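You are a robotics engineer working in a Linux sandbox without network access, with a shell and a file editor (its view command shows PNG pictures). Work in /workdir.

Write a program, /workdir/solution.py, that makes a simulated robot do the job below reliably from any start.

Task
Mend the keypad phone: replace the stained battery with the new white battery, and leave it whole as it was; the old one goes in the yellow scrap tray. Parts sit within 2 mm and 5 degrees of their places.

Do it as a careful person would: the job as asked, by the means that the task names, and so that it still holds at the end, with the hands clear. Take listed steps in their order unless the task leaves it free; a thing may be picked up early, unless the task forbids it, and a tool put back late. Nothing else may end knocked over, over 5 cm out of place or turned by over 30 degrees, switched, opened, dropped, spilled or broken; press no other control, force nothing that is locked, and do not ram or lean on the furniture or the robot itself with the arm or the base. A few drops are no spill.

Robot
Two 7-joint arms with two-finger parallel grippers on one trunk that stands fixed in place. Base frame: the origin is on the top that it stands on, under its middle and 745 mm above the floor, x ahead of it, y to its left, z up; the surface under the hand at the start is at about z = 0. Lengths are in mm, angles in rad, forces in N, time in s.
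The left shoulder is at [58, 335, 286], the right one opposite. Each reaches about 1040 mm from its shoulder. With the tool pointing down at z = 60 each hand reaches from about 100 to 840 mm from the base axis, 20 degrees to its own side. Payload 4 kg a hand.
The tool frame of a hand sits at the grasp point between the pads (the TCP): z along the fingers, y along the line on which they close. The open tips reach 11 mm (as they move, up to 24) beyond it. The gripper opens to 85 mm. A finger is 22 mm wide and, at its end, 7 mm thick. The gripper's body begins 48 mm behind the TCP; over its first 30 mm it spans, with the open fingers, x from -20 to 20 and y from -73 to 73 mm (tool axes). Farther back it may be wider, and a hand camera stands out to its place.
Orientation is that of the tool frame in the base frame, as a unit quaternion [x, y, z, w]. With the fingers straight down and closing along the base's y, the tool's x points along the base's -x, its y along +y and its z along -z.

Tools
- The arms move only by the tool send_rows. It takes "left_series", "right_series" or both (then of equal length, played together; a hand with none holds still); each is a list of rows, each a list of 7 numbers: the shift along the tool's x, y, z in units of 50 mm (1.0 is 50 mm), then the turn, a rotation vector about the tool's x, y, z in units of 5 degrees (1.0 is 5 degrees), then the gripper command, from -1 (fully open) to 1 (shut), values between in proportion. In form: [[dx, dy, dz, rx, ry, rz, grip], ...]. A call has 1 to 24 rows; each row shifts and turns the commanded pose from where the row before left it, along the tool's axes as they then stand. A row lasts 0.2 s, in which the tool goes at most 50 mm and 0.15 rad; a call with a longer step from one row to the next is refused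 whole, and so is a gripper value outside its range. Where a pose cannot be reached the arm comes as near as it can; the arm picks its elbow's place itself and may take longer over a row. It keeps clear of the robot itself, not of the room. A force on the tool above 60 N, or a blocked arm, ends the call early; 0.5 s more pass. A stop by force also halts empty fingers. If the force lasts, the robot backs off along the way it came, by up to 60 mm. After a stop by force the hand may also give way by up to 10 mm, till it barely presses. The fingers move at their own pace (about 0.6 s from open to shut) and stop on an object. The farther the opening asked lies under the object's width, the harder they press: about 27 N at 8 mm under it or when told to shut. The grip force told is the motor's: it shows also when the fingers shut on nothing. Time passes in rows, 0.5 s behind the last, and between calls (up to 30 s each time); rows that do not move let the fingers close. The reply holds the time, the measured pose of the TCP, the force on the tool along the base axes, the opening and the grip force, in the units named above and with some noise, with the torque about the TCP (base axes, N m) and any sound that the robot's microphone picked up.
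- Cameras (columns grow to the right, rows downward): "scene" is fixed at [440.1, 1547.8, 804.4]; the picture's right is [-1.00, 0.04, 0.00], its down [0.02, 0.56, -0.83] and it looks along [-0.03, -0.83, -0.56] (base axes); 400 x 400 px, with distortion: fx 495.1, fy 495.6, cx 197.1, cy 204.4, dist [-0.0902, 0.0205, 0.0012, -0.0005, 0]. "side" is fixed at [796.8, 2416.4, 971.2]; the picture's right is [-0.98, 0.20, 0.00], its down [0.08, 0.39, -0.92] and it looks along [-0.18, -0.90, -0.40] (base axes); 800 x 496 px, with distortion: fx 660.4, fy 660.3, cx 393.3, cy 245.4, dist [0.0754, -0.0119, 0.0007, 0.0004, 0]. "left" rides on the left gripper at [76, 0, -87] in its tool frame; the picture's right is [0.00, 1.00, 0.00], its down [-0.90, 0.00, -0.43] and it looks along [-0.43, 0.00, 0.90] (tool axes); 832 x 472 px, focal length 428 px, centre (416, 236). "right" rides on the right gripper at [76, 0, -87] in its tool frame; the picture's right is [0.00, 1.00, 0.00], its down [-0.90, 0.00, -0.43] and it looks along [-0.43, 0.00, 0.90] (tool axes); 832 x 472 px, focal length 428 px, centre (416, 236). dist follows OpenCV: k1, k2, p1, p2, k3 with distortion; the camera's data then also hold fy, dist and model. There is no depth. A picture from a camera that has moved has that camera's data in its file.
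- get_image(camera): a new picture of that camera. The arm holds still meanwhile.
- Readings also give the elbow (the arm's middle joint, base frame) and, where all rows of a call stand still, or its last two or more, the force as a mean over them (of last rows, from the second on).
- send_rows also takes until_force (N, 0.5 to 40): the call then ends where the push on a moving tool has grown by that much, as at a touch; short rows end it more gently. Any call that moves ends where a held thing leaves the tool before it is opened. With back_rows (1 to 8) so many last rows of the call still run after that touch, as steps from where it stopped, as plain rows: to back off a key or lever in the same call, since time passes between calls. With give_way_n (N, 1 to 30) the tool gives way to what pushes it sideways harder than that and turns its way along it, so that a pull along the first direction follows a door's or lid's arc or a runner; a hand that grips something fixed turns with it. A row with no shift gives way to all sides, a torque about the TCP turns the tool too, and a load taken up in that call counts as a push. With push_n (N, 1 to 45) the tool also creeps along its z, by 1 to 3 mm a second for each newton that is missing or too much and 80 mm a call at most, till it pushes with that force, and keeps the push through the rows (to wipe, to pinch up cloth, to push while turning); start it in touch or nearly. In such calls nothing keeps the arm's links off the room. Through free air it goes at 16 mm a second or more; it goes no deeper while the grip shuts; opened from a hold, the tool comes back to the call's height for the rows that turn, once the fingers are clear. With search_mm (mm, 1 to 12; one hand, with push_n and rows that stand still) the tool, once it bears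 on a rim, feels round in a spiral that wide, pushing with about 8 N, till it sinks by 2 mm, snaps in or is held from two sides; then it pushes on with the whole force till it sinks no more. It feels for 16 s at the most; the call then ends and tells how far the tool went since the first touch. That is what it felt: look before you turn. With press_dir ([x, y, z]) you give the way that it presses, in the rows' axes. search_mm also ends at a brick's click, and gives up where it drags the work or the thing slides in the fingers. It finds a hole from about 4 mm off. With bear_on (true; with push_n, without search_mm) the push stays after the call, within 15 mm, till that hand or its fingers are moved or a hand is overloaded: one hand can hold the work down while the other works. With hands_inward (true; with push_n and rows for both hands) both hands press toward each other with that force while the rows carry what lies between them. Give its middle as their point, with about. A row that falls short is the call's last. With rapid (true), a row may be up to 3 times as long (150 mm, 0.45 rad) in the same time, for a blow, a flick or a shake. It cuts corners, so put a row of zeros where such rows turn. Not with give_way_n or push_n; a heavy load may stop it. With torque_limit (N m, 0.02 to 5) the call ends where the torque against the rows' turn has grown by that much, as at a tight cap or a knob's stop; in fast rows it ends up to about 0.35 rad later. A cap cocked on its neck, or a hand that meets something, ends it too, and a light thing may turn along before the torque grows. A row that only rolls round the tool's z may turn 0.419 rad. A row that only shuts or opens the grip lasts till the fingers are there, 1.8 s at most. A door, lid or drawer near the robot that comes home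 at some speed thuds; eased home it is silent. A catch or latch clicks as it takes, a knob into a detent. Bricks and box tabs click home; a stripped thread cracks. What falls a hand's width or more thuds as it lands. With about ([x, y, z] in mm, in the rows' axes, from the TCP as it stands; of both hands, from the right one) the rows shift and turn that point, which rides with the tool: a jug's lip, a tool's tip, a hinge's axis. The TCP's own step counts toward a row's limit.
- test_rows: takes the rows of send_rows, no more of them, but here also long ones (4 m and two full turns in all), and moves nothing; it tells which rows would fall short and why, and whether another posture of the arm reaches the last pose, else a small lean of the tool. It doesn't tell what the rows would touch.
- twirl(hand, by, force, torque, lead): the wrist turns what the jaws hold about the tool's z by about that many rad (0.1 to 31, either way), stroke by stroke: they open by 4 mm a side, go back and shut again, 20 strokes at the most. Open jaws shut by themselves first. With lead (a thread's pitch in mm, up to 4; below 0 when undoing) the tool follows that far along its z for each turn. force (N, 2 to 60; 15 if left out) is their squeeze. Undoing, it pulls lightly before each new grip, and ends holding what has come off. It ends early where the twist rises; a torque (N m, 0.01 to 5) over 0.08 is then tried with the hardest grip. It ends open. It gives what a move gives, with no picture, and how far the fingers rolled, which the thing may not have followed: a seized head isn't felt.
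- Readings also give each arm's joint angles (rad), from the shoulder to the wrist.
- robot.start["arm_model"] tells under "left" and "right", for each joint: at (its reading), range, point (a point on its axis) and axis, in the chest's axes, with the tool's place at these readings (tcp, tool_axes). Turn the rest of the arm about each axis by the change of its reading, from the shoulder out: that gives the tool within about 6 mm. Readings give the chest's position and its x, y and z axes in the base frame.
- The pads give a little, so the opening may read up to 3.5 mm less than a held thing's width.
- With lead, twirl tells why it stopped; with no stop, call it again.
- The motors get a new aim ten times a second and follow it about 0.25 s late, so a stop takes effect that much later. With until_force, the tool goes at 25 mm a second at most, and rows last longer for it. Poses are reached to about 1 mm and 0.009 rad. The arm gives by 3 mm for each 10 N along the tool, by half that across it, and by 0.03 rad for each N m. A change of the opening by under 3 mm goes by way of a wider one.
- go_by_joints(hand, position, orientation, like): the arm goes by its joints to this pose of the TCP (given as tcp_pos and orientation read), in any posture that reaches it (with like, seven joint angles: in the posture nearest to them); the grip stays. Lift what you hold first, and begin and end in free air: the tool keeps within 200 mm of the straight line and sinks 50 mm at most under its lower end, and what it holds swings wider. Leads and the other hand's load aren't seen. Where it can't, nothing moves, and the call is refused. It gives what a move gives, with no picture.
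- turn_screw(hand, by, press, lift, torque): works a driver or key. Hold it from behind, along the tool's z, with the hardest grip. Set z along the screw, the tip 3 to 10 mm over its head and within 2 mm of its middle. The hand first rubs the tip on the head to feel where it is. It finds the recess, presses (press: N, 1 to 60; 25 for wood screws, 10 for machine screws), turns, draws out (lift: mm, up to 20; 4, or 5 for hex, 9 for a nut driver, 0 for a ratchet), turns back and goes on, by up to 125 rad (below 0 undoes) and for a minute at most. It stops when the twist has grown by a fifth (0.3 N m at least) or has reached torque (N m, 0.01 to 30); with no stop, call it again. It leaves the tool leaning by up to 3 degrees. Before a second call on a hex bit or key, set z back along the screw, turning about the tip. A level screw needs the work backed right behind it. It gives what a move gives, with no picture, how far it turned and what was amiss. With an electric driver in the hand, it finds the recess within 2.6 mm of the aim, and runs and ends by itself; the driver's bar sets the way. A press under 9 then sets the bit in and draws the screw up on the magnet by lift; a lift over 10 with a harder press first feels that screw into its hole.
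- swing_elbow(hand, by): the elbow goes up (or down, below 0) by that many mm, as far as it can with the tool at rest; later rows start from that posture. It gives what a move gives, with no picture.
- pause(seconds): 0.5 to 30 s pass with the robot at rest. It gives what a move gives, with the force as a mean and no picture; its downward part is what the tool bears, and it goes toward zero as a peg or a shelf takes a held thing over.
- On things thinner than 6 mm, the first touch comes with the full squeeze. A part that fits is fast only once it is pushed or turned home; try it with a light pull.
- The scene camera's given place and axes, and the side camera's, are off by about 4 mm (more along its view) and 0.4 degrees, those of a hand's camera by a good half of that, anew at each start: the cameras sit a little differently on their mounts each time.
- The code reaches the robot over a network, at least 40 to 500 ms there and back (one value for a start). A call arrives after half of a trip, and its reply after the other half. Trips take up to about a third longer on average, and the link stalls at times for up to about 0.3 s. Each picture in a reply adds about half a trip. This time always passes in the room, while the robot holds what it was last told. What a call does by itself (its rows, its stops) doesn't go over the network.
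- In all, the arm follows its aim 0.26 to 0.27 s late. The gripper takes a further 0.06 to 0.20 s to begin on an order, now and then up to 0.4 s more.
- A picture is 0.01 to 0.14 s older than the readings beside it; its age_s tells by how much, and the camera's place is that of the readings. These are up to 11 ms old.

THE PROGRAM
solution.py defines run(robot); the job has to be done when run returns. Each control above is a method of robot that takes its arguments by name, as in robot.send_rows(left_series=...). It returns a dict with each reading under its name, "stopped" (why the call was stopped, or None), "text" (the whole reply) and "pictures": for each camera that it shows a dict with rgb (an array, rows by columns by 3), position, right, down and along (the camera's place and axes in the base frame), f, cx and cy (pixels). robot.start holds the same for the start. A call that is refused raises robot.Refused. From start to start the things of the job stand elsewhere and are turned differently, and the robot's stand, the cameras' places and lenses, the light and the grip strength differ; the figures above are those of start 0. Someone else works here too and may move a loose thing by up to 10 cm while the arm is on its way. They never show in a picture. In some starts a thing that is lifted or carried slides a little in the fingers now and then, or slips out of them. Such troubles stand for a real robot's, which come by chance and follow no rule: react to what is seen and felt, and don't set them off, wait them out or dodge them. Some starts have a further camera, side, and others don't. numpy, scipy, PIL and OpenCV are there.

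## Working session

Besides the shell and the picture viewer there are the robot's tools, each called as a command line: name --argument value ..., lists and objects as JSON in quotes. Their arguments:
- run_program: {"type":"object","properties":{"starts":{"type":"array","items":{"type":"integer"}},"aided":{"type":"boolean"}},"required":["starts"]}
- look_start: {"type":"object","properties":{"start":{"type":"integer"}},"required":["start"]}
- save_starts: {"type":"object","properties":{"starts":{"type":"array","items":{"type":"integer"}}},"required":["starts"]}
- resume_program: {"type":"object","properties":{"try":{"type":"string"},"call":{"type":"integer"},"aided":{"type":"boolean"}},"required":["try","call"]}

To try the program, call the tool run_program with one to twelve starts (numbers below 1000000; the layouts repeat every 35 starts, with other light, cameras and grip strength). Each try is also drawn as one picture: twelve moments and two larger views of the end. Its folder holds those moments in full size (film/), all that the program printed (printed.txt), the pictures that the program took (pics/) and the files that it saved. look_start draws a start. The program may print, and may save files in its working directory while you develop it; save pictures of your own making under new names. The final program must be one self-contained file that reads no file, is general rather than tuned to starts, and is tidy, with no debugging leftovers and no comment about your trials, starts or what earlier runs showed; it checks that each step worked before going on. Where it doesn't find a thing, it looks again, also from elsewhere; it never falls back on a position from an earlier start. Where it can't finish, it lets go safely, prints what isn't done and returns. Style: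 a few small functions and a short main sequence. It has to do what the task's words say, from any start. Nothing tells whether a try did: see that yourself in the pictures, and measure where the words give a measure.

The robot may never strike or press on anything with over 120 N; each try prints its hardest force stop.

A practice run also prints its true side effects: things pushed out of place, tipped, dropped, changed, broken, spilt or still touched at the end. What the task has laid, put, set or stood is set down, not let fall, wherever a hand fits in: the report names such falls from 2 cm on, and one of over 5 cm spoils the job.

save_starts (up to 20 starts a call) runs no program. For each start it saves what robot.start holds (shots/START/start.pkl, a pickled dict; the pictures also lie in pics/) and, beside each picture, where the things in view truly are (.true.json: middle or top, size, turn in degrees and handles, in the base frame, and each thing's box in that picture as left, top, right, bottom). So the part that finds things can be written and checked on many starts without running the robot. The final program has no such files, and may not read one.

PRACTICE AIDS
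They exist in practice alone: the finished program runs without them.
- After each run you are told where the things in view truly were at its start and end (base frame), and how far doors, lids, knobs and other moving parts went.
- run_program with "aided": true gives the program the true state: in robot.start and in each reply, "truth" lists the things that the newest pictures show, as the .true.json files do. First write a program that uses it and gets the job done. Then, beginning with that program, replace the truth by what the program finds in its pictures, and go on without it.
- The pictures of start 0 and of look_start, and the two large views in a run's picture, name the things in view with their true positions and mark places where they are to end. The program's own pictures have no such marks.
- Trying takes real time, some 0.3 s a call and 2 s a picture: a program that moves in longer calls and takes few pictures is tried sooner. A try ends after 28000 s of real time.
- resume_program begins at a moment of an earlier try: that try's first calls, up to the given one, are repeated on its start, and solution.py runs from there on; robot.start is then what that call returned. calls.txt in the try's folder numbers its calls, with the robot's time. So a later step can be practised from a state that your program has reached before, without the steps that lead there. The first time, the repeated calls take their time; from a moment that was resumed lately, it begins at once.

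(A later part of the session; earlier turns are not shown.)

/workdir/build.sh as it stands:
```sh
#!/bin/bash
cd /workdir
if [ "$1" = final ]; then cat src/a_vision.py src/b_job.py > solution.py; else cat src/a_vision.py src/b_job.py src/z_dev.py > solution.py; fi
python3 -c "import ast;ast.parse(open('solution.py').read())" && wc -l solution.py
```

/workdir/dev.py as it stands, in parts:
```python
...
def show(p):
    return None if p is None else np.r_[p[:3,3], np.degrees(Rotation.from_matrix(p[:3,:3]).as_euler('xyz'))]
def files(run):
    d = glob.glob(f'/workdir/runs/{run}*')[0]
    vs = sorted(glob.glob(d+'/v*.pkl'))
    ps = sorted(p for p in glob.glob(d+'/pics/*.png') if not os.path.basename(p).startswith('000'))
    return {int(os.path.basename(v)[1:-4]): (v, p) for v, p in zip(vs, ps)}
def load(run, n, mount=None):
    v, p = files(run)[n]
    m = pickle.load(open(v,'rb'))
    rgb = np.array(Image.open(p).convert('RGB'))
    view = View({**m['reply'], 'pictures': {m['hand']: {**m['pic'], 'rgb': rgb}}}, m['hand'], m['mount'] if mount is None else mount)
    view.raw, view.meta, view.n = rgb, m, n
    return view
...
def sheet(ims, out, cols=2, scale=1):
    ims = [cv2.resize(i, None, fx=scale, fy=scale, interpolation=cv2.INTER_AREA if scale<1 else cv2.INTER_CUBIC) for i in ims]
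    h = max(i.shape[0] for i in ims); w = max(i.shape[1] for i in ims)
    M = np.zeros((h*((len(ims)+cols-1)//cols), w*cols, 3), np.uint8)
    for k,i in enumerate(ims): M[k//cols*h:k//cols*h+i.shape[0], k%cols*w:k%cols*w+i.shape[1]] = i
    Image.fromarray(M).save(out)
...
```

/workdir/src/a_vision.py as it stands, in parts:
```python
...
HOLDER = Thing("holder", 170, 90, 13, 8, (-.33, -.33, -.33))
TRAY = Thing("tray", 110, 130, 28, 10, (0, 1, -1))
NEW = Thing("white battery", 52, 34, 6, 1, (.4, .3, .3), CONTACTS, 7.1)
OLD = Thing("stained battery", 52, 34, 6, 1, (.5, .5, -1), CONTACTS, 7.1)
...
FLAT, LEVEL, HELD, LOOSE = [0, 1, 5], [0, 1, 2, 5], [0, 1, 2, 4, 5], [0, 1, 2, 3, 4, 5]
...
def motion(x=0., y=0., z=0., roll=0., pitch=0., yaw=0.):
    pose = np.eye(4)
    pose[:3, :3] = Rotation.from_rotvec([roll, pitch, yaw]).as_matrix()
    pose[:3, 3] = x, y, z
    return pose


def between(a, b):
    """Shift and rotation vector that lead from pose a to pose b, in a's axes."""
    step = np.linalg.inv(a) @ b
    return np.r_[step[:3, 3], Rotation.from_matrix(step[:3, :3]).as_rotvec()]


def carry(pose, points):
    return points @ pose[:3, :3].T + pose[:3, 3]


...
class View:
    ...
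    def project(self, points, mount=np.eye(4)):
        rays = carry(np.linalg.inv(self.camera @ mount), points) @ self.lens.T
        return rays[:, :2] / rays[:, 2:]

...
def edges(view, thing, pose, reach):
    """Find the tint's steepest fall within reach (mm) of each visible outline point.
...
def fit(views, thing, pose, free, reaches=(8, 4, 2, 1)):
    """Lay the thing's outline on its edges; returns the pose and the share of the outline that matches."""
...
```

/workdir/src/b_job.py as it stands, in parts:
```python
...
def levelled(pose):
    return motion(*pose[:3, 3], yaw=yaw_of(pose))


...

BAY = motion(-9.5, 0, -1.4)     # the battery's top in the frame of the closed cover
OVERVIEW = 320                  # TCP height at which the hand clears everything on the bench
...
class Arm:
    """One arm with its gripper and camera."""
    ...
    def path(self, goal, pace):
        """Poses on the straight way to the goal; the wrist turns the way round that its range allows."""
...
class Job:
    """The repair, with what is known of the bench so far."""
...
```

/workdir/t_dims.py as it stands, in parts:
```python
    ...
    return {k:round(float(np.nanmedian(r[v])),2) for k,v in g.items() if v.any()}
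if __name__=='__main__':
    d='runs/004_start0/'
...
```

View /workdir/runs/012_start6/film.png

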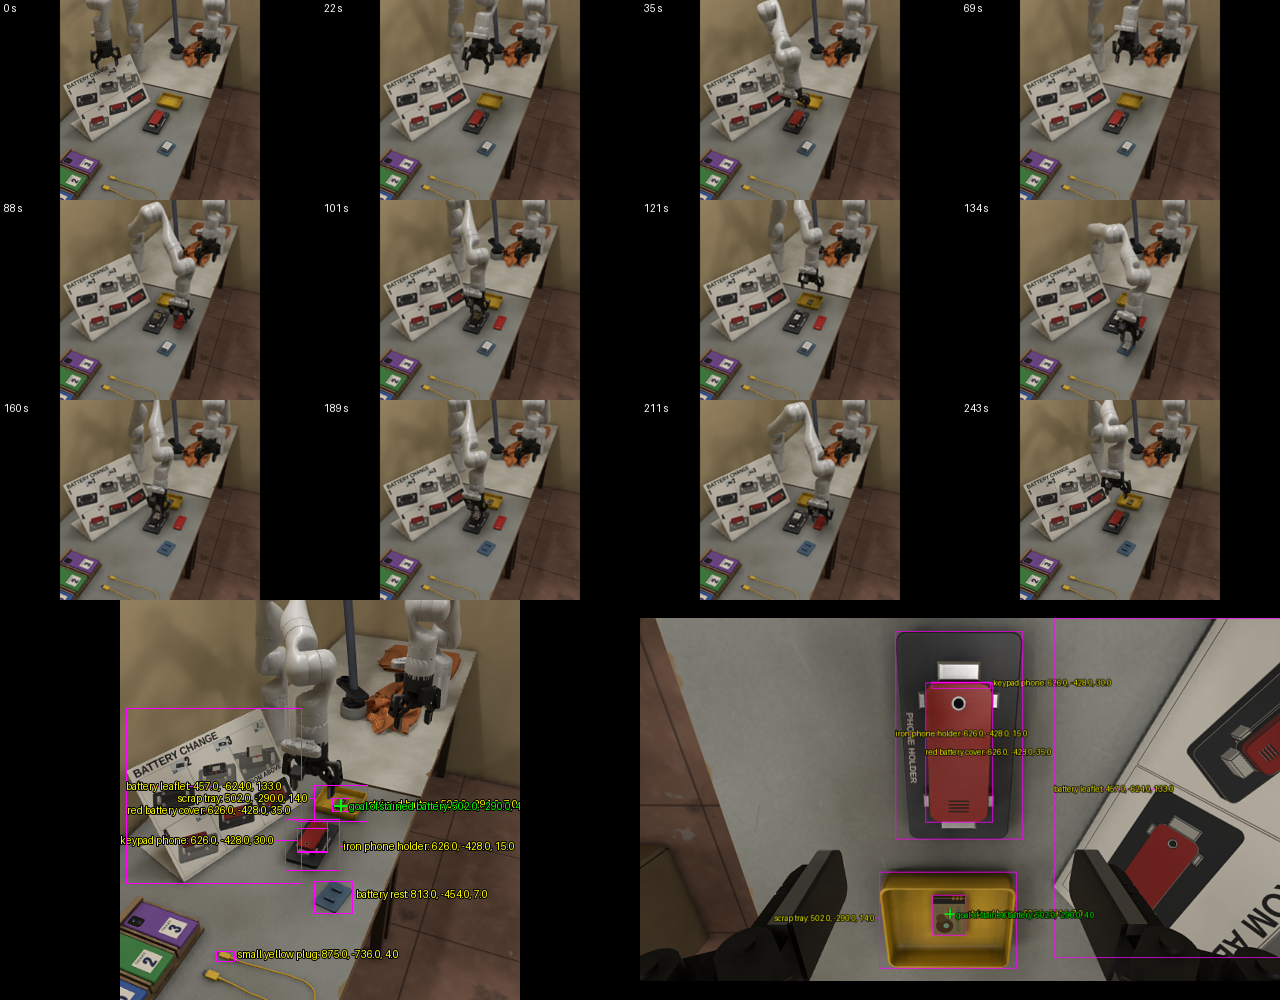

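```bash
cd /workdir && sed -n '/done: put the st/,/done: fit the wh/p' runs/012_start6/printed.txt | sed 's/the force on the tool changed.*//' | cut -c1-200
```

```text
done: put the stained battery in the tray
  71 t127.0 open_to<pick n1 [ 501.1  -289.8   150.5  -179.81  -11.23  -45.05] f [-0.8, 0.3, -0.1] gap 47.8 j7 -1.211 
  72 t130.1 move<travel<close_in<pick n10 [ 806.9  -444.2   148.9   179.87  -15.94  -54.04] f [-0.5, -0.5, 0.1] gap 47.8 j7 -0.909 
  73 t131.3 move<travel<close_in<pick n2 [ 806.7  -443.8    88.2  -179.97  -15.99  -54.07] f [-0.3, 0.4, -0.5] gap 47.8 j7 -0.946 
  74 t131.3 LOOK close_in<pick 
     FIT white battery [74] free4 match 1.00 [ 812.23 -452.92   16.38    0.      0.    -54.56] TRUE [813.0, -454.0, 16.0] 125.0 0
  75 t134.3 move<feel<close_in<pick n9 [ 806.5  -444.4    49.3   179.87  -14.03  -54.56] f [0.4, -0.1, -0.1] gap 47.8 j7 -0.941 
  76 t134.3 LOOK close_in<pick 
     FIT white battery [74, 76] free4 match 0.79 [ 812.24 -452.88   17.37    0.      0.    -54.56] TRUE [813.0, -454.0, 16.0] 125.0 0
     FIT white battery [74, 76] free6 match 0.98 [ 812.37 -453.08   18.07    0.41   -2.96  -54.55] TRUE [813.0, -454.0, 16.0] 125.0 0
  77 t136.6 move<feel<close_in<pick n5 [ 805.9  -445.     37.4  -179.46  -15.01  -54.86] f [0.6, 0.6, -0.5] gap 47.8 j7 -0.96 
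  78 t136.6 LOOK close_in<pick 
     FIT white battery [78] free4 match 0.81 [ 811.74 -452.53   15.51    0.      0.    -54.49] TRUE [813.0, -454.0, 16.0] 125.0 0
     FIT white battery [78] free6 match 0.93 [ 812.09 -452.77   17.18    0.42   -2.03  -54.51] TRUE [813.0, -454.0, 16.0] 125.0 0
     FIT white battery [78] free4 match 0.81 [ 811.74 -452.53   15.51    0.      0.    -54.49] TRUE [813.0, -454.0, 16.0] 125.0 0
  79 t138.7 open_to<pick n1 [ 805.9  -445.1    37.3  -179.52  -14.89  -54.79] f [0.1, 1.6, -0.1] gap 34.1 j7 -0.96 
  80 t140.3 move<feel<pick n4 [ 806.8  -445.4    46.   -179.52  -14.89  -54.79] f [-0.1, 0.3, -0.2] gap 34.1 j7 -0.955 
  81 t141.7 move<pick n3 [ 807.7  -444.5    72.7  -179.42  -14.84  -54.81] f [-0.2, 0.3, 0.2] gap 34.1 j7 -0.942 
  82 t144.5 move<travel<bring<insert<fit_new n10 [ 612.4  -415.1    72.1  -179.82  -11.85  -44.95] f [1.1, -0.2, 0.7] gap 34.1 j7 -0.929 
  83 t144.5 LOOK insert<fit_new 
     FIT white battery [83] free5 match 0.87 [ 618.21 -421.49   51.57    0.13    0.87  -45.07] TRUE [619.0, -422.0, 50.0] 135.0 3
     INHAND white battery [  4.22   0.49  21.86  -0.08 -12.72   0.17] was [  4.96  -0.51  21.22  -0.02 -11.93  -0.15]
     FIT holder [83] free3 match 1.00 [ 625.42 -427.88   12.39    0.      0.    -44.72] TRUE [626.0, -428.0, 15.0] 135.0 0
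  84 t146.4 move<feel<insert<fit_new n3 [ 612.   -415.     64.9  -179.99  -12.77  -44.46] f [-1.2, 0.8, 0.7] gap 34.1 j7 -0.944 
  85 t147.7 move<feel<insert<fit_new n2 [ 613.5  -415.3    64.2  -179.99  -12.77  -44.46] f [-0.5, 0.5, 0.1] gap 34.1 j7 -0.942 
  86 t149.7 move<feel<insert<fit_new n10 [ 613.6  -413.8    60.5  -179.99  -12.77  -44.46] f [-0.2, 1.3, 1.1] gap 34.1 j7 -0.949 ['stopped in row 6 (right hand): 
  87 t151.3 move<insert<fit_new n4 [ 614.   -414.9    68.   -179.99  -12.77  -44.46] f [-0.4, 0.7, -0.7] gap 34.1 j7 -0.941 
  88 t151.3 LOOK insert<fit_new 
     FIT white battery [88] free5 match 1.00 [ 620.38 -421.76   48.37   -0.04   -0.38  -44.47] TRUE [621.0, -422.0, 46.0] 135.0 2
     INHAND white battery [  4.79   0.43  21.22  -0.05 -12.39   0.01] was [  4.22   0.49  21.86  -0.08 -12.72   0.17]
     FIT holder [88] free3 match 1.00 [ 625.48 -428.     12.39    0.      0.    -44.68] TRUE [626.0, -428.0, 15.0] 135.0 0
  89 t152.7 move<feel<insert<fit_new n1 [ 612.4  -416.1    66.7  -179.84  -12.22  -44.48] f [-0.9, -1.7, -1.6] gap 34.1 j7 -0.927 
  90 t153.9 move<feel<insert<fit_new n2 [ 612.2  -414.     63.4  -179.86  -12.21  -44.32] f [0.0, 0.0, 0.4] gap 34.1 j7 -0.932 
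  91 t156.8 move<feel<insert<fit_new n10 [ 612.4  -414.9    57.2  -179.91  -12.26  -44.83] f [0.3, 0.0, 0.6] gap 34.1 j7 -0.942 ['stopped in row 10 (right hand): 
  92 t159.4 move<feel<insert<fit_new n9 [ 612.6  -414.6    56.7  -179.93  -12.52  -44.83] f [0.3, -0.6, 0.6] gap 34.1 j7 -0.946 ['stopped in row 9 (right hand): 
  93 t160.6 move<feel<set_down<insert<fit_new n6 [ 612.7  -414.6    56.7  -179.93  -12.52  -44.83] f [0.7, 0.1, 0.8] gap 34.1 j7 -0.946 ['stopped in row 2 (right hand): 
  94 t161.8 open_to<let_go<set_down<insert<fit_new n1 [ 612.7  -414.6    56.7  -179.93  -12.52  -44.83] f [-0.6, 0.7, 0.1] gap 45.9 j7 -0.946 
  95 t163.2 move<let_go<set_down<insert<fit_new n3 [ 612.1  -414.8    96.7  -179.93  -12.52  -44.83] f [-0.2, -0.1, 0.9] gap 45.9 j7 -0.915 
  96 t163.2 LOOK is_seated<fit_new 
     FIT holder [96] free3 match 1.00 [ 625.43 -428.2    12.39    0.      0.    -44.69] TRUE [626.0, -428.0, 15.0] 135.0 0
     FIT white battery [96] free4 match 0.79 [ 618.62 -421.45   36.83    0.      0.    -44.33] TRUE [619.0, -422.0, 34.0] 135.0 0
     FIT white battery [96] free6 match 1.00 [ 618.82 -421.65   37.31   -0.55   -3.65  -44.27] TRUE [619.0, -422.0, 34.0] 135.0 0
     SEATED white battery False [ 618.61 -421.57   36.29    0.      0.    -44.67]
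  97 t165.1 open_to n1 [ 612.3  -414.8    96.3  -179.93  -12.52  -44.83] f [-0.1, 0.3, 0.8] gap 84.7 j7 -0.915 
  98 t166.2 move<travel<find<find_again n2 [ 611.3  -415.8   156.1  -179.93  -12.52  -44.83] f [0.5, -0.3, -1.1] gap 84.7 j7 -0.867 
  99 t167.2 move<travel<find<find_again n1 [ 611.3  -415.8   156.6   179.91  -19.71  -44.84] f [-0.6, -0.6, 0.4] gap 84.7 j7 -1.007 
  100 t167.2 LOOK find<find_again 
  101 t169.2 move<travel<find<find_again n3 [ 613.2  -414.8   224.9   179.94  -19.72  -45.  ] f [-0.2, 0.2, -1.0] gap 84.7 j7 -0.935 
  102 t170.2 move<travel<find<find_again n1 [ 613.6  -415.1   225.1   179.8   -19.76  -44.82] f [-0.3, 0.2, 0.6] gap 84.7 j7 -0.937 
  103 t170.2 LOOK find<find_again 
     FIT white battery [100, 103] free4 match 0.79 [ 614.38 -416.66   36.44    0.      0.    135.75] TRUE [619.0, -422.0, 34.0] 135.0 0
     FIT white battery [100, 103] free4 match 0.95 [ 619.28 -421.45   35.67    0.      0.    -44.24] TRUE [619.0, -422.0, 34.0] 135.0 0
  104 t173.6 open_to<pick n1 [ 613.7  -415.1   225.2   179.83  -19.77  -44.98] f [0.1, 0.4, 0.8] gap 48.1 j7 -0.937 
  105 t174.9 move<travel<close_in<pick n3 [ 618.6  -421.8   226.2   179.89   -0.04  -43.94] f [-0.1, 1.0, 1.3] gap 48.1 j7 -0.654 
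  106 t176.5 move<travel<close_in<pick n4 [ 616.4  -422.5   104.    179.87    0.32  -43.94] f [0.4, -0.6, 0.4] gap 48.1 j7 -0.679 
  107 t176.5 LOOK close_in<pick 
     FIT white battery [107] free4 match 0.79 [ 618.82 -421.24   36.68    0.      0.    -44.43] TRUE [619.0, -422.0, 34.0] 135.0 0
     FIT white battery [107] free6 match 1.00 [ 619.14 -421.58   37.2     0.55   -2.49  -44.52] TRUE [619.0, -422.0, 34.0] 135.0 0
  108 t179.4 move<feel<close_in<pick n8 [ 616.8  -421.4    68.4  -179.5    -2.15  -44.06] f [-0.4, -0.3, -0.5] gap 48.1 j7 -0.705 
  109 t179.4 LOOK close_in<pick 
     FIT white battery [107, 109] free4 match 0.79 [ 618.7  -421.22   36.14    0.      0.    -44.44] TRUE [619.0, -422.0, 34.0] 135.0 0
     FIT white battery [107, 109] free6 match 1.00 [ 618.94 -421.46   36.45    0.33   -1.99  -44.47] TRUE [619.0, -422.0, 34.0] 135.0 0
     FIT white battery [107, 109] free4 match 0.79 [ 618.7  -421.23   36.15    0.      0.    -44.43] TRUE [619.0, -422.0, 34.0] 135.0 0
  110 t182.0 move<feel<close_in<pick n6 [ 618.1  -420.9    54.2   179.68   -0.13  -44.41] f [-0.8, -1.0, -1.1] gap 48.1 j7 -0.698 
  111 t182.0 LOOK close_in<pick 
     FIT white battery [111] free4 match 0.79 [ 618.39 -420.97   36.13    0.      0.    -44.41] TRUE [619.0, -422.0, 34.0] 135.0 0
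     FIT white battery [111] free6 match 1.00 [ 618.64 -421.24   36.35    0.14   -1.55  -44.42] TRUE [619.0, -422.0, 34.0] 135.0 0
     FIT white battery [111] free4 match 0.79 [ 618.39 -420.97   36.13    0.      0.    -44.4 ] TRUE [619.0, -422.0, 34.0] 135.0 0
  112 t183.8 open_to<pick n1 [ 618.3  -420.7    54.6   179.68   -0.13  -44.41] f [0.9, 0.4, 1.0] gap 34.4 j7 -0.698 
  113 t185.4 move<feel<pick n4 [ 617.4  -419.9    61.8   179.68   -0.13  -44.41] f [0.7, -0.6, -0.1] gap 34.4 j7 -0.698 
  114 t186.3 move<pick n1 [ 618.7  -420.5    71.2   179.68   -0.13  -44.41] f [-0.6, -0.6, 0.1] gap 34.4 j7 -0.695 
  115 t187.3 move<travel<bring<insert<fit_new n1 [ 618.   -421.5    71.8   179.68   -0.13  -44.92] f [-0.4, -0.8, -0.5] gap 34.4 j7 -0.702 
  116 t187.3 LOOK insert<fit_new 
     FIT white battery [116] free5 match 0.85 [ 615.95 -419.39   50.49   -0.03   10.1   -45.26] TRUE [619.0, -422.0, 51.0] 134.0 0
     FIT white battery [116] free5 match 1.00 [ 618.29 -421.86   53.47    0.06   -1.97  -45.5 ] TRUE [619.0, -422.0, 51.0] 134.0 0
     INHAND white battery [ 0.42 -0.05 18.33  0.38  1.83  0.59] was [ 0.61 -0.01 18.46  0.32 -0.13  0.02]
     FIT holder [116] free3 match 1.00 [ 625.57 -427.82   12.39    0.      0.    -44.76] TRUE [626.0, -428.0, 15.0] 135.0 0
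  117 t189.3 move<feel<insert<fit_new n3 [ 618.5  -421.5    64.4   179.99    1.85  -44.41] f [0.2, -0.1, 0.4] gap 34.4 j7 -0.672 
  118 t190.5 move<feel<insert<fit_new n2 [ 619.7  -421.9    60.7   179.84    1.91  -44.41] f [0.0, 0.4, 0.4] gap 34.4 j7 -0.67 
  119 t192.8 move<feel<insert<fit_new n9 [ 619.7  -421.4    56.2   179.74    1.87  -44.05] f [-1.3, 0.0, 0.1] gap 34.4 j7 -0.67 ['stopped in row 8 (right hand): 
  120 t195.7 move<feel<insert<fit_new n9 [ 619.1  -421.6    54.9   179.5     1.53  -44.31] f [-0.5, 0.3, 0.9] gap 33.9 j7 -0.677 ['stopped in row 9 (right hand): 
  121 t197.1 move<feel<set_down<insert<fit_new n6 [ 619.4  -421.5    55.1   179.33    1.95  -44.32] f [-1.1, 0.5, 1.4] gap 33.9 j7 -0.675 ['stopped in row 3 (right hand): 
  122 t198.5 open_to<let_go<set_down<insert<fit_new n1 [ 618.5  -421.     55.2   179.33    1.95  -44.32] f [-0.1, 0.9, -0.3] gap 46.2 j7 -0.675 
  123 t199.9 move<let_go<set_down<insert<fit_new n3 [ 619.1  -420.1    94.8   179.33    1.95  -44.32] f [-0.3, -0.1, -0.6] gap 46.2 j7 -0.672 
  124 t199.9 LOOK is_seated<fit_new 
     FIT holder [124] free3 match 1.00 [ 625.46 -427.87   12.39    0.      0.    -44.72] TRUE [626.0, -428.0, 15.0] 135.0 0
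     FIT white battery [124] free4 match 0.79 [ 618.32 -421.32   36.73    0.      0.    -44.67] TRUE [619.0, -422.0, 34.0] 135.0 0
     FIT white battery [124] free6 match 1.00 [ 618.67 -421.65   37.21    0.1    -2.25  -44.65] TRUE [619.0, -422.0, 34.0] 135.0 0
     FIT white battery [124] free4 match 0.79 [ 618.32 -421.32   36.74    0.      0.    -44.67] TRUE [619.0, -422.0, 34.0] 135.0 0
     SEATED white battery True [ 618.64 -421.24   36.29    0.      0.    -44.7 ]
done: fit the white battery
```

```bash
cd /workdir && cat > t_bat.py <<'E'
from dev import *
def crop(view, thing, pose, S=5, half=(75,95)):
    im = cv2.resize(view.raw, None, fx=S, fy=S, interpolation=cv2.INTER_CUBIC)
    im = np.clip(255*(im/255.)**.7,0,255).astype(np.uint8)
    m = edges(view, thing, pose, 2)
    for u, f in zip(view.project(carry(pose, m[0])), m[1]):
        cv2.circle(im, (int((u[0]+.5)*S), int((u[1]+.5)*S)), 2, (0,255,0), -1)
        cv2.circle(im, (int((f[0]+.5)*S), int((f[1]+.5)*S)), 2, (255,0,0), -1)
    c = view.project(pose[None,:3,3])[0]
    return cv2.getRectSubPix(im, (2*half[0]*S, 2*half[1]*S), tuple(c*S))
if __name__ == '__main__':
    ims = []
    P = motion(618.64,-421.3,36.3,yaw=np.radians(-44.5))
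    for n in (107,111):
        v = load('012_start6', n); p, m = fit([v], NEW, P, LEVEL); ims.append(crop(v, NEW, p))
    P = motion(812.3,-453,18,yaw=np.radians(-54.5))
    for n in (74,78):
        v = load('012_start6', n); p, m = fit([v], NEW, P, LEVEL); ims.append(crop(v, NEW, p))
    sheet(ims, 'v1.png', 2, .85)
E
python3 t_bat.py
```

```text
(no output)
```

View /workdir/v1.png

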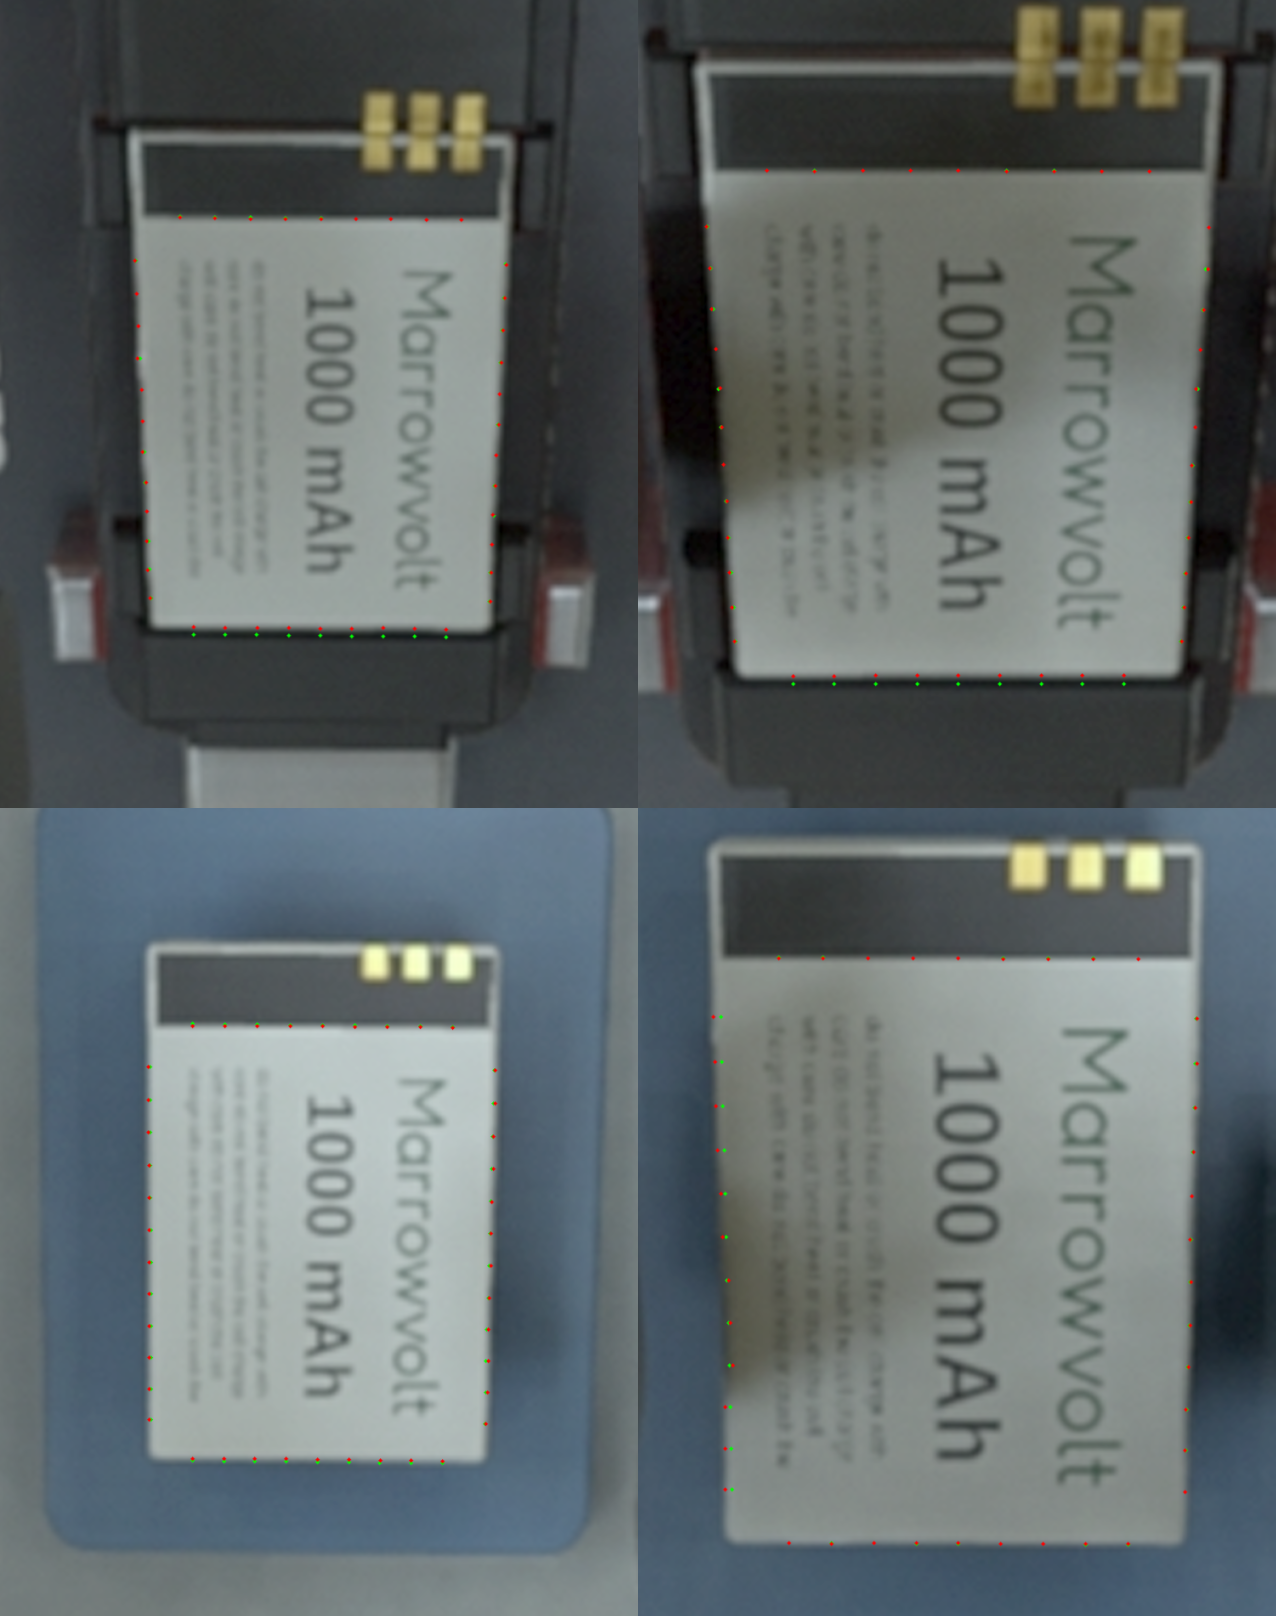

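```bash
cd /workdir && cat > t_bat2.py <<'E'
from dev import *
import re
def parse(run):
    d = glob.glob(f'runs/{run}*')[0]
    f = d+'/log.txt' if os.path.exists(d+'/log.txt') else d+'/printed.txt'
    out = []
    for l in open(f):
        m = re.match(r'\s+FIT (.*?) \[([\d, ]+)\] free(\d) match ([\d.]+) \[(.*?)\](?: TRUE \[(.*?)\] (\S+) (\S+))?', l)
        if m: out.append((m[1], [int(x) for x in m[2].split(',')], int(m[3]), float(m[4]), np.array(m[5].split(), float), None if m[6] is None else np.array(m[6].split(','), float)))
    return out
def topose(a):
    p = np.eye(4); p[:3,3] = a[:3]; p[:3,:3] = Rotation.from_euler('xyz', a[3:], degrees=True).as_matrix(); return p
if __name__ == '__main__':
  for run in ('012_start0','012_start6','012_start12','012_start25'):
    fits = parse(run)
    ztop = [f for f in fits if f[0]=='cover' and f[2]==3][0][4][2]
    for name, th in (('white battery', NEW), ('stained battery', OLD)):
        for f in fits:
            if f[0]==name and f[2]==4 and len(f[1])==1:
                v = load(run, f[1][0]); p = levelled(topose(f[4]))
                z = ztop - 38.5 + f[5][2] + 3
                p[2,3] = z
                p, _ = fit([v], th, p, FLAT, (4,2))
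                pts, found, across, tol = edges(v, th, p, 2)
                rays = np.c_[found, np.ones(len(found))] @ np.linalg.inv(v.lens).T
                T = np.linalg.inv(p) @ v.camera
                d = rays @ T[:3,:3].T; q = T[:3,3] + d*((pts[:,2]-T[2,3])/d[:,2])[:,None]
                g = lambda m, k: np.median(q[m,k]) if m.any() else np.nan
                fr, bk = g(pts[:,0]>18.5,0), g(pts[:,0]<-25.5,0); l, r = g(pts[:,1]>16.9,1), g(pts[:,1]<-16.9,1)
                print(run, name, f[1], f'z {z:.1f} dist {np.linalg.norm(T[:3,3]):.0f} len {fr-bk:.2f} width {l-r:.2f}', 'true', f[5], 'fit', show(p)[:2])
E
python3 t_bat2.py | uniq
```

```text
012_start0 white battery [80] z 18.4 dist 172 len 44.00 width 33.96 true [460. 722.  16.] fit [460.36 722.2 ]
012_start0 white battery [84] z 18.4 dist 129 len 44.02 width 33.83 true [460. 722.  16.] fit [460.34 721.92]
012_start0 white battery [97] z 36.4 dist 161 len 44.05 width 34.10 true [457. 514.  34.] fit [456.79 513.74]
012_start0 stained battery [51] z 36.4 dist 174 len 44.57 width 34.36 true [457. 513.  34.] fit [456.82 513.64]
012_start0 stained battery [60] z 36.4 dist 128 len 44.16 width 34.01 true [457. 513.  34.] fit [456.51 513.5 ]
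012_start6 white battery [74] z 18.2 dist 180 len 44.04 width 33.94 true [ 813. -454.   16.] fit [ 812.4  -453.17]
012_start6 white battery [78] z 18.2 dist 131 len 43.91 width 33.75 true [ 813. -454.   16.] fit [ 812.18 -452.88]
012_start6 white battery [96] z 36.2 dist 171 len 44.17 width 34.24 true [ 619. -422.   34.] fit [ 618.69 -421.5 ]
012_start6 white battery [107] z 36.2 dist 174 len 44.12 width 34.20 true [ 619. -422.   34.] fit [ 618.82 -421.21]
012_start6 white battery [111] z 36.2 dist 132 len 43.98 width 34.10 true [ 619. -422.   34.] fit [ 618.47 -421.06]
012_start6 white battery [124] z 36.2 dist 165 len 44.13 width 34.22 true [ 619. -422.   34.] fit [ 618.26 -421.27]
012_start6 stained battery [50] z 36.2 dist 172 len 44.17 width 34.26 true [ 619. -421.   34.] fit [ 618.63 -421.29]
012_start6 stained battery [54] z 36.2 dist 132 len 44.07 width 34.09 true [ 619. -421.   34.] fit [ 618.43 -420.98]
012_start12 white battery [73] z 19.3 dist 175 len 43.80 width 33.82 true [587. 497.  16.] fit [585.73 496.49]
012_start12 white battery [77] z 19.3 dist 131 len 43.89 width 33.77 true [587. 497.  16.] fit [585.92 496.41]
012_start12 white battery [90] z 37.3 dist 165 len 43.93 width 34.02 true [457. 514.  34.] fit [456.31 513.06]
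012_start12 stained battery [49] z 37.3 dist 175 len 44.21 width 34.21 true [457. 513.  34.] fit [456.13 512.92]
012_start12 stained battery [53] z 37.3 dist 131 len 44.02 width 33.96 true [457. 513.  34.] fit [455.89 512.68]
012_start25 white battery [80] z 18.8 dist 172 len 43.92 width 33.84 true [404. 636.  16.] fit [403.25 636.54]
012_start25 white battery [85] z 18.8 dist 125 len 43.78 width 33.73 true [404. 636.  16.] fit [403.33 636.26]
012_start25 white battery [98] z 36.8 dist 161 len 43.88 width 33.96 true [457. 513.  34.] fit [456.01 513.15]
012_start25 stained battery [52] z 36.8 dist 173 len 44.17 width 34.09 true [457. 513.  34.] fit [456.05 513.36]
012_start25 stained battery [60] z 36.8 dist 128 len 44.09 width 34.03 true [457. 513.  34.] fit [455.62 512.74]
```

```bash
cd /workdir && sed -i 's/CONTACTS, 7.1)/CONTACTS, 8)/' src/a_vision.py && cat > t_bat3.py <<'E'
from t_bat2 import *
for run in ('011_start0','012_start0','012_start6','012_start12','012_start25'):
    fits = parse(run)
    cov = topose([f for f in fits if f[0]=='cover' and f[2]==3][0][4])
    hol = topose([f for f in fits if f[0]=='holder'][-1][4])
    done = set()
    for f in fits:
        th = {'white battery':NEW,'stained battery':OLD}.get(f[0])
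        if th and f[2]==4 and tuple(f[1]) not in done and f[5] is not None and f[5][2]==34:
            done.add(tuple(f[1]))
            vs = [load(run, n) for n in f[1]]
            p, m = fit(vs, th, levelled(topose(f[4])), LEVEL)
            p6, m6 = fit(vs, th, p, LOOSE)
            h, mh = fit(vs, HOLDER, hol, FLAT, (4,2,1))
            print(run, th.name, f[1], round(m,2), show(np.linalg.inv(cov)@p), round(m6,2), show(np.linalg.inv(cov)@p6)[2:5], 'holder', round(mh,2), show(np.linalg.inv(h)@p)[[0,1,5]])
E
python3 t_bat3.py
```

```text
011_start0 stained battery [59] 1.0 [-8.48  0.12 -0.06  0.    0.   -0.  ] 1.0 [-0.03 -0.16 -0.04] holder 1.0 [-8.43  0.04  0.03]
011_start0 stained battery [59, 61] 1.0 [-8.71  0.04 -0.48  0.    0.    0.02] 1.0 [-0.41 -0.53 -0.05] holder 1.0 [-8.4  -0.    0.06]
011_start0 stained battery [63] 1.0 [-9.14  0.44 -1.29  0.    0.    0.14] 0.98 [-1.33 -0.34  0.05] holder 1.0 [-8.62 -0.04  0.21]
012_start0 stained battery [51] 1.0 [-7.95 -0.22  0.28  0.    0.   -0.2 ] 1.0 [ 0.17 -0.56  0.15] holder 1.0 [-7.96  0.   -0.11]
012_start0 stained battery [51, 53] 0.98 [-8.36 -0.25 -0.36  0.    0.   -0.06] 0.95 [-0.28 -0.72 -0.04] holder 1.0 [-8.12 -0.01  0.04]
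012_start0 stained battery [60] 1.0 [-8.87 -0.07 -1.34  0.    0.   -0.04] 1.0 [-1.58 -0.14  0.29] holder 0.91 [-8.51 -0.1   0.22]
012_start0 white battery [97] 1.0 [-8.49 -0.1  -1.24  0.    0.   -0.06] 1.0 [-1.11 -0.22 -0.16] holder 1.0 [-8.39  0.16  0.04]
012_start6 stained battery [50] 1.0 [-8.56 -0.24 -0.49  0.    0.    0.04] 1.0 [-0.21  0.51 -0.36] holder 1.0 [-8.57 -0.09  0.06]
012_start6 stained battery [50, 52] 1.0 [-8.73 -0.27 -0.75  0.    0.    0.06] 1.0 [-0.46  0.08 -0.39] holder 1.0 [-8.52 -0.12  0.11]
012_start6 stained battery [54] 1.0 [-9.12 -0.16 -1.24  0.    0.   -0.05] 1.0 [-1.21  0.16 -0.03] holder 1.0 [-8.63 -0.18  0.01]
012_start6 white battery [96] 1.0 [-8.65 -0.35 -0.64  0.    0.    0.34] 1.0 [-0.34 -0.46 -0.51] holder 1.0 [-8.67  0.02  0.32]
012_start6 white battery [100, 103] 1.0 [ -16.57    0.07   -0.33    0.      0.   -179.6 ] 1.0 [ 0.17 -0.63 -0.36] holder 1.0 [ -16.86    0.09 -179.6 ]
012_start6 white battery [107] 1.0 [-8.63 -0.05 -0.84  0.    0.    0.3 ] 1.0 [-0.51  0.51 -0.44] holder 1.0 [-8.43 -0.05  0.31]
012_start6 white battery [107, 109] 1.0 [-8.75 -0.14 -1.34  0.    0.    0.3 ] 1.0 [-1.28  0.29 -0.15] holder 1.0 [-8.67 -0.11  0.32]
012_start6 white battery [111] 1.0 [-9.11 -0.17 -1.41  0.    0.    0.32] 1.0 [-1.32  0.14 -0.11] holder 1.0 [-8.47 -0.12  0.34]
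012_start6 white battery [124] 1.0 [-8.93 -0.47 -0.82  0.    0.    0.05] 1.0 [-0.52  0.17 -0.39] holder 1.0 [-8.74 -0.36  0.06]
012_start12 stained battery [49] 1.0 [-8.55 -0.01 -0.58  0.    0.    0.07] 1.0 [-0.46  0.21 -0.16] holder 1.0 [-8.46 -0.01  0.04]
012_start12 stained battery [49, 51] 0.98 [-8.72 -0.19 -1.02  0.    0.    0.16] 0.98 [-1.13 -0.18  0.12] holder 1.0 [-8.62 -0.1   0.17]
012_start12 stained battery [53] 1.0 [-9.14  0.01 -1.49  0.    0.    0.11] 1.0 [-1.6  -0.34  0.13] holder 1.0 [-8.78 -0.05  0.15]
012_start12 white battery [90] 1.0 [-8.62 -0.01 -1.56  0.    0.   -0.02] 1.0 [-1.39  0.42 -0.22] holder 1.0 [-8.72  0.17 -0.02]
012_start25 stained battery [52] 1.0 [-8.71 -0.01 -1.03  0.    0.   -0.01] 1.0 [-1.02 -0.47  0.  ] holder 1.0 [-8.85 -0.    0.01]
012_start25 stained battery [52, 54] 1.0 [-8.83 -0.07 -1.26  0.    0.   -0.01] 1.0 [-1.12 -0.33 -0.21] holder 1.0 [-8.8  -0.03  0.04]
012_start25 stained battery [60] 1.0 [-9.45 -0.14 -1.32  0.    0.   -0.04] 1.0 [-1.42 -0.05  0.12] holder 1.0 [-8.5  -0.03  0.02]
012_start25 white battery [98] 1.0 [-9.1  -0.13 -1.76  0.    0.    0.21] 1.0 [-1.64  0.11 -0.17] holder 1.0 [-8.84 -0.17  0.21]
```

```bash
cd /workdir && sed -i 's/BAY = motion(-9.5, 0, -1.4)    /BAY = motion(-9, 0, -1.5)      /' src/b_job.py && cat > src/z_dev.py <<'E'


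# ================= development logging (not part of the final program)
import pickle as _pk, time as _tm, traceback as _tb, sys as _sys, re as _re
np.set_printoptions(precision=2, suppress=True, linewidth=220)
_LOG = open('log.txt', 'w', buffering=1)
_print = print
def _log(*a):
    _print(*a, file=_LOG)
def print(*a):
    _log(*a)
    if not str(a[0]).startswith('done'): _print(*a)
def _show(p):
    return None if p is None else np.r_[p[:3,3], np.degrees(Rotation.from_matrix(p[:3,:3]).as_euler('xyz'))]
def _s(p):
    return '[' + ' '.join(f'{x:.2f}' for x in _show(p)) + ']'
_N = {'call': 0, 'truth': {}}
_NAMES = {'cover':'red battery cover','holder':'iron phone holder','tray':'scrap tray','white battery':'white battery','stained battery':'stained battery','battery in the tray':'stained battery'}
def _tr(thing):
    t = _N['truth'].get(_NAMES[thing.name])
    return '' if t is None else f"TRUE {t['centre']} {t.get('yaw')} {t.get('tilt')}"
_read = Arm.read
def _read2(self, reply):
    r = _read(self, reply)
    self.last = dict(r)
    for t in reply.get('truth') or []:
        if 'centre' in t: _N['truth'][t['name']] = t
    return r
Arm.read = _read2
def _who():
    return '<'.join(f.name for f in _tb.extract_stack()[::-1] if not f.name.startswith('_') and f.name not in ('<lambda>','run','transfer','<genexpr>','<module>','main','move'))[:48]
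_send = Arm.send
def _send2(self, steps, **o):
    r = _send(self, steps, **o); _N['call'] += 1
    ex = [_re.sub(r'\(\w+ hand\): the force on the tool changed.*', 'TOUCH', l)[:130] for l in self.last['text'].split('\n') if not l.startswith(('left','right','chest','time','stops so far'))]
    p = _show(self.pose); p[3] = (p[3] + 360) % 360 - 180
    _log(f"  {_N['call']} t{self.last['time']} {_who()} n{len(steps)}", ' '.join(f'{x:.1f}' for x in p), 'f', round(float(np.linalg.norm(self.last[self.hand+'_contact_force']))), 'gap', self.gap, ex or '')
    return r
Arm.send = _send2
_look = Arm.look
def _look2(self):
    v = _look(self); _N['call'] += 1; v.n = _N['call']
    r = self.last
    _pk.dump({'reply': {k: r[k] for k in r if k != 'pictures'}, 'pic': {k: x for k, x in r['pictures'][self.hand].items() if k != 'rgb'}, 'mount': self.mount, 'hand': self.hand, 'who': _who()}, open(f"v{_N['call']:03d}.pkl", 'wb'))
    _log(f"  {_N['call']} LOOK {_who()}", r['text'] if r['text'] != 'taken' else '')
    return v
Arm.look = _look2
_fit = fit
def fit(views, thing, pose, free, *a):
    p, m = _fit(views, thing, pose, free, *a)
    _log(f"     FIT {thing.name} {[getattr(v,'n',0) for v in views]} free{len(free)} match {m:.2f}", _s(p), _tr(thing))
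    return p, m
_cal = calibrate
def calibrate(*a):
    m, ps = _cal(*a); _log('     CAL', _s(m), [_s(p) for p in ps]); return m, ps
_spot = free_spot
def free_spot(v, h, s):
    p = _spot(v, h, s); _log('     SPOT', _s(p), between(h, p)[:2]); return p
_inh = Job.in_hand
def _inh2(self, view, thing, held):
    h = _inh(self, view, thing, held); _log('     INHAND', thing.name, _s(h @ motion(roll=np.pi)), 'was', _s(held @ motion(roll=np.pi))); return h
Job.in_hand = _inh2
_seat = Job.is_seated
def _seat2(self, thing, seat):
    r = _seat(self, thing, seat); _log('     SEATED', thing.name, r, _s(self.holder @ seat)); return r
Job.is_seated = _seat2
E
./build.sh
```

```text
725 solution.py
```

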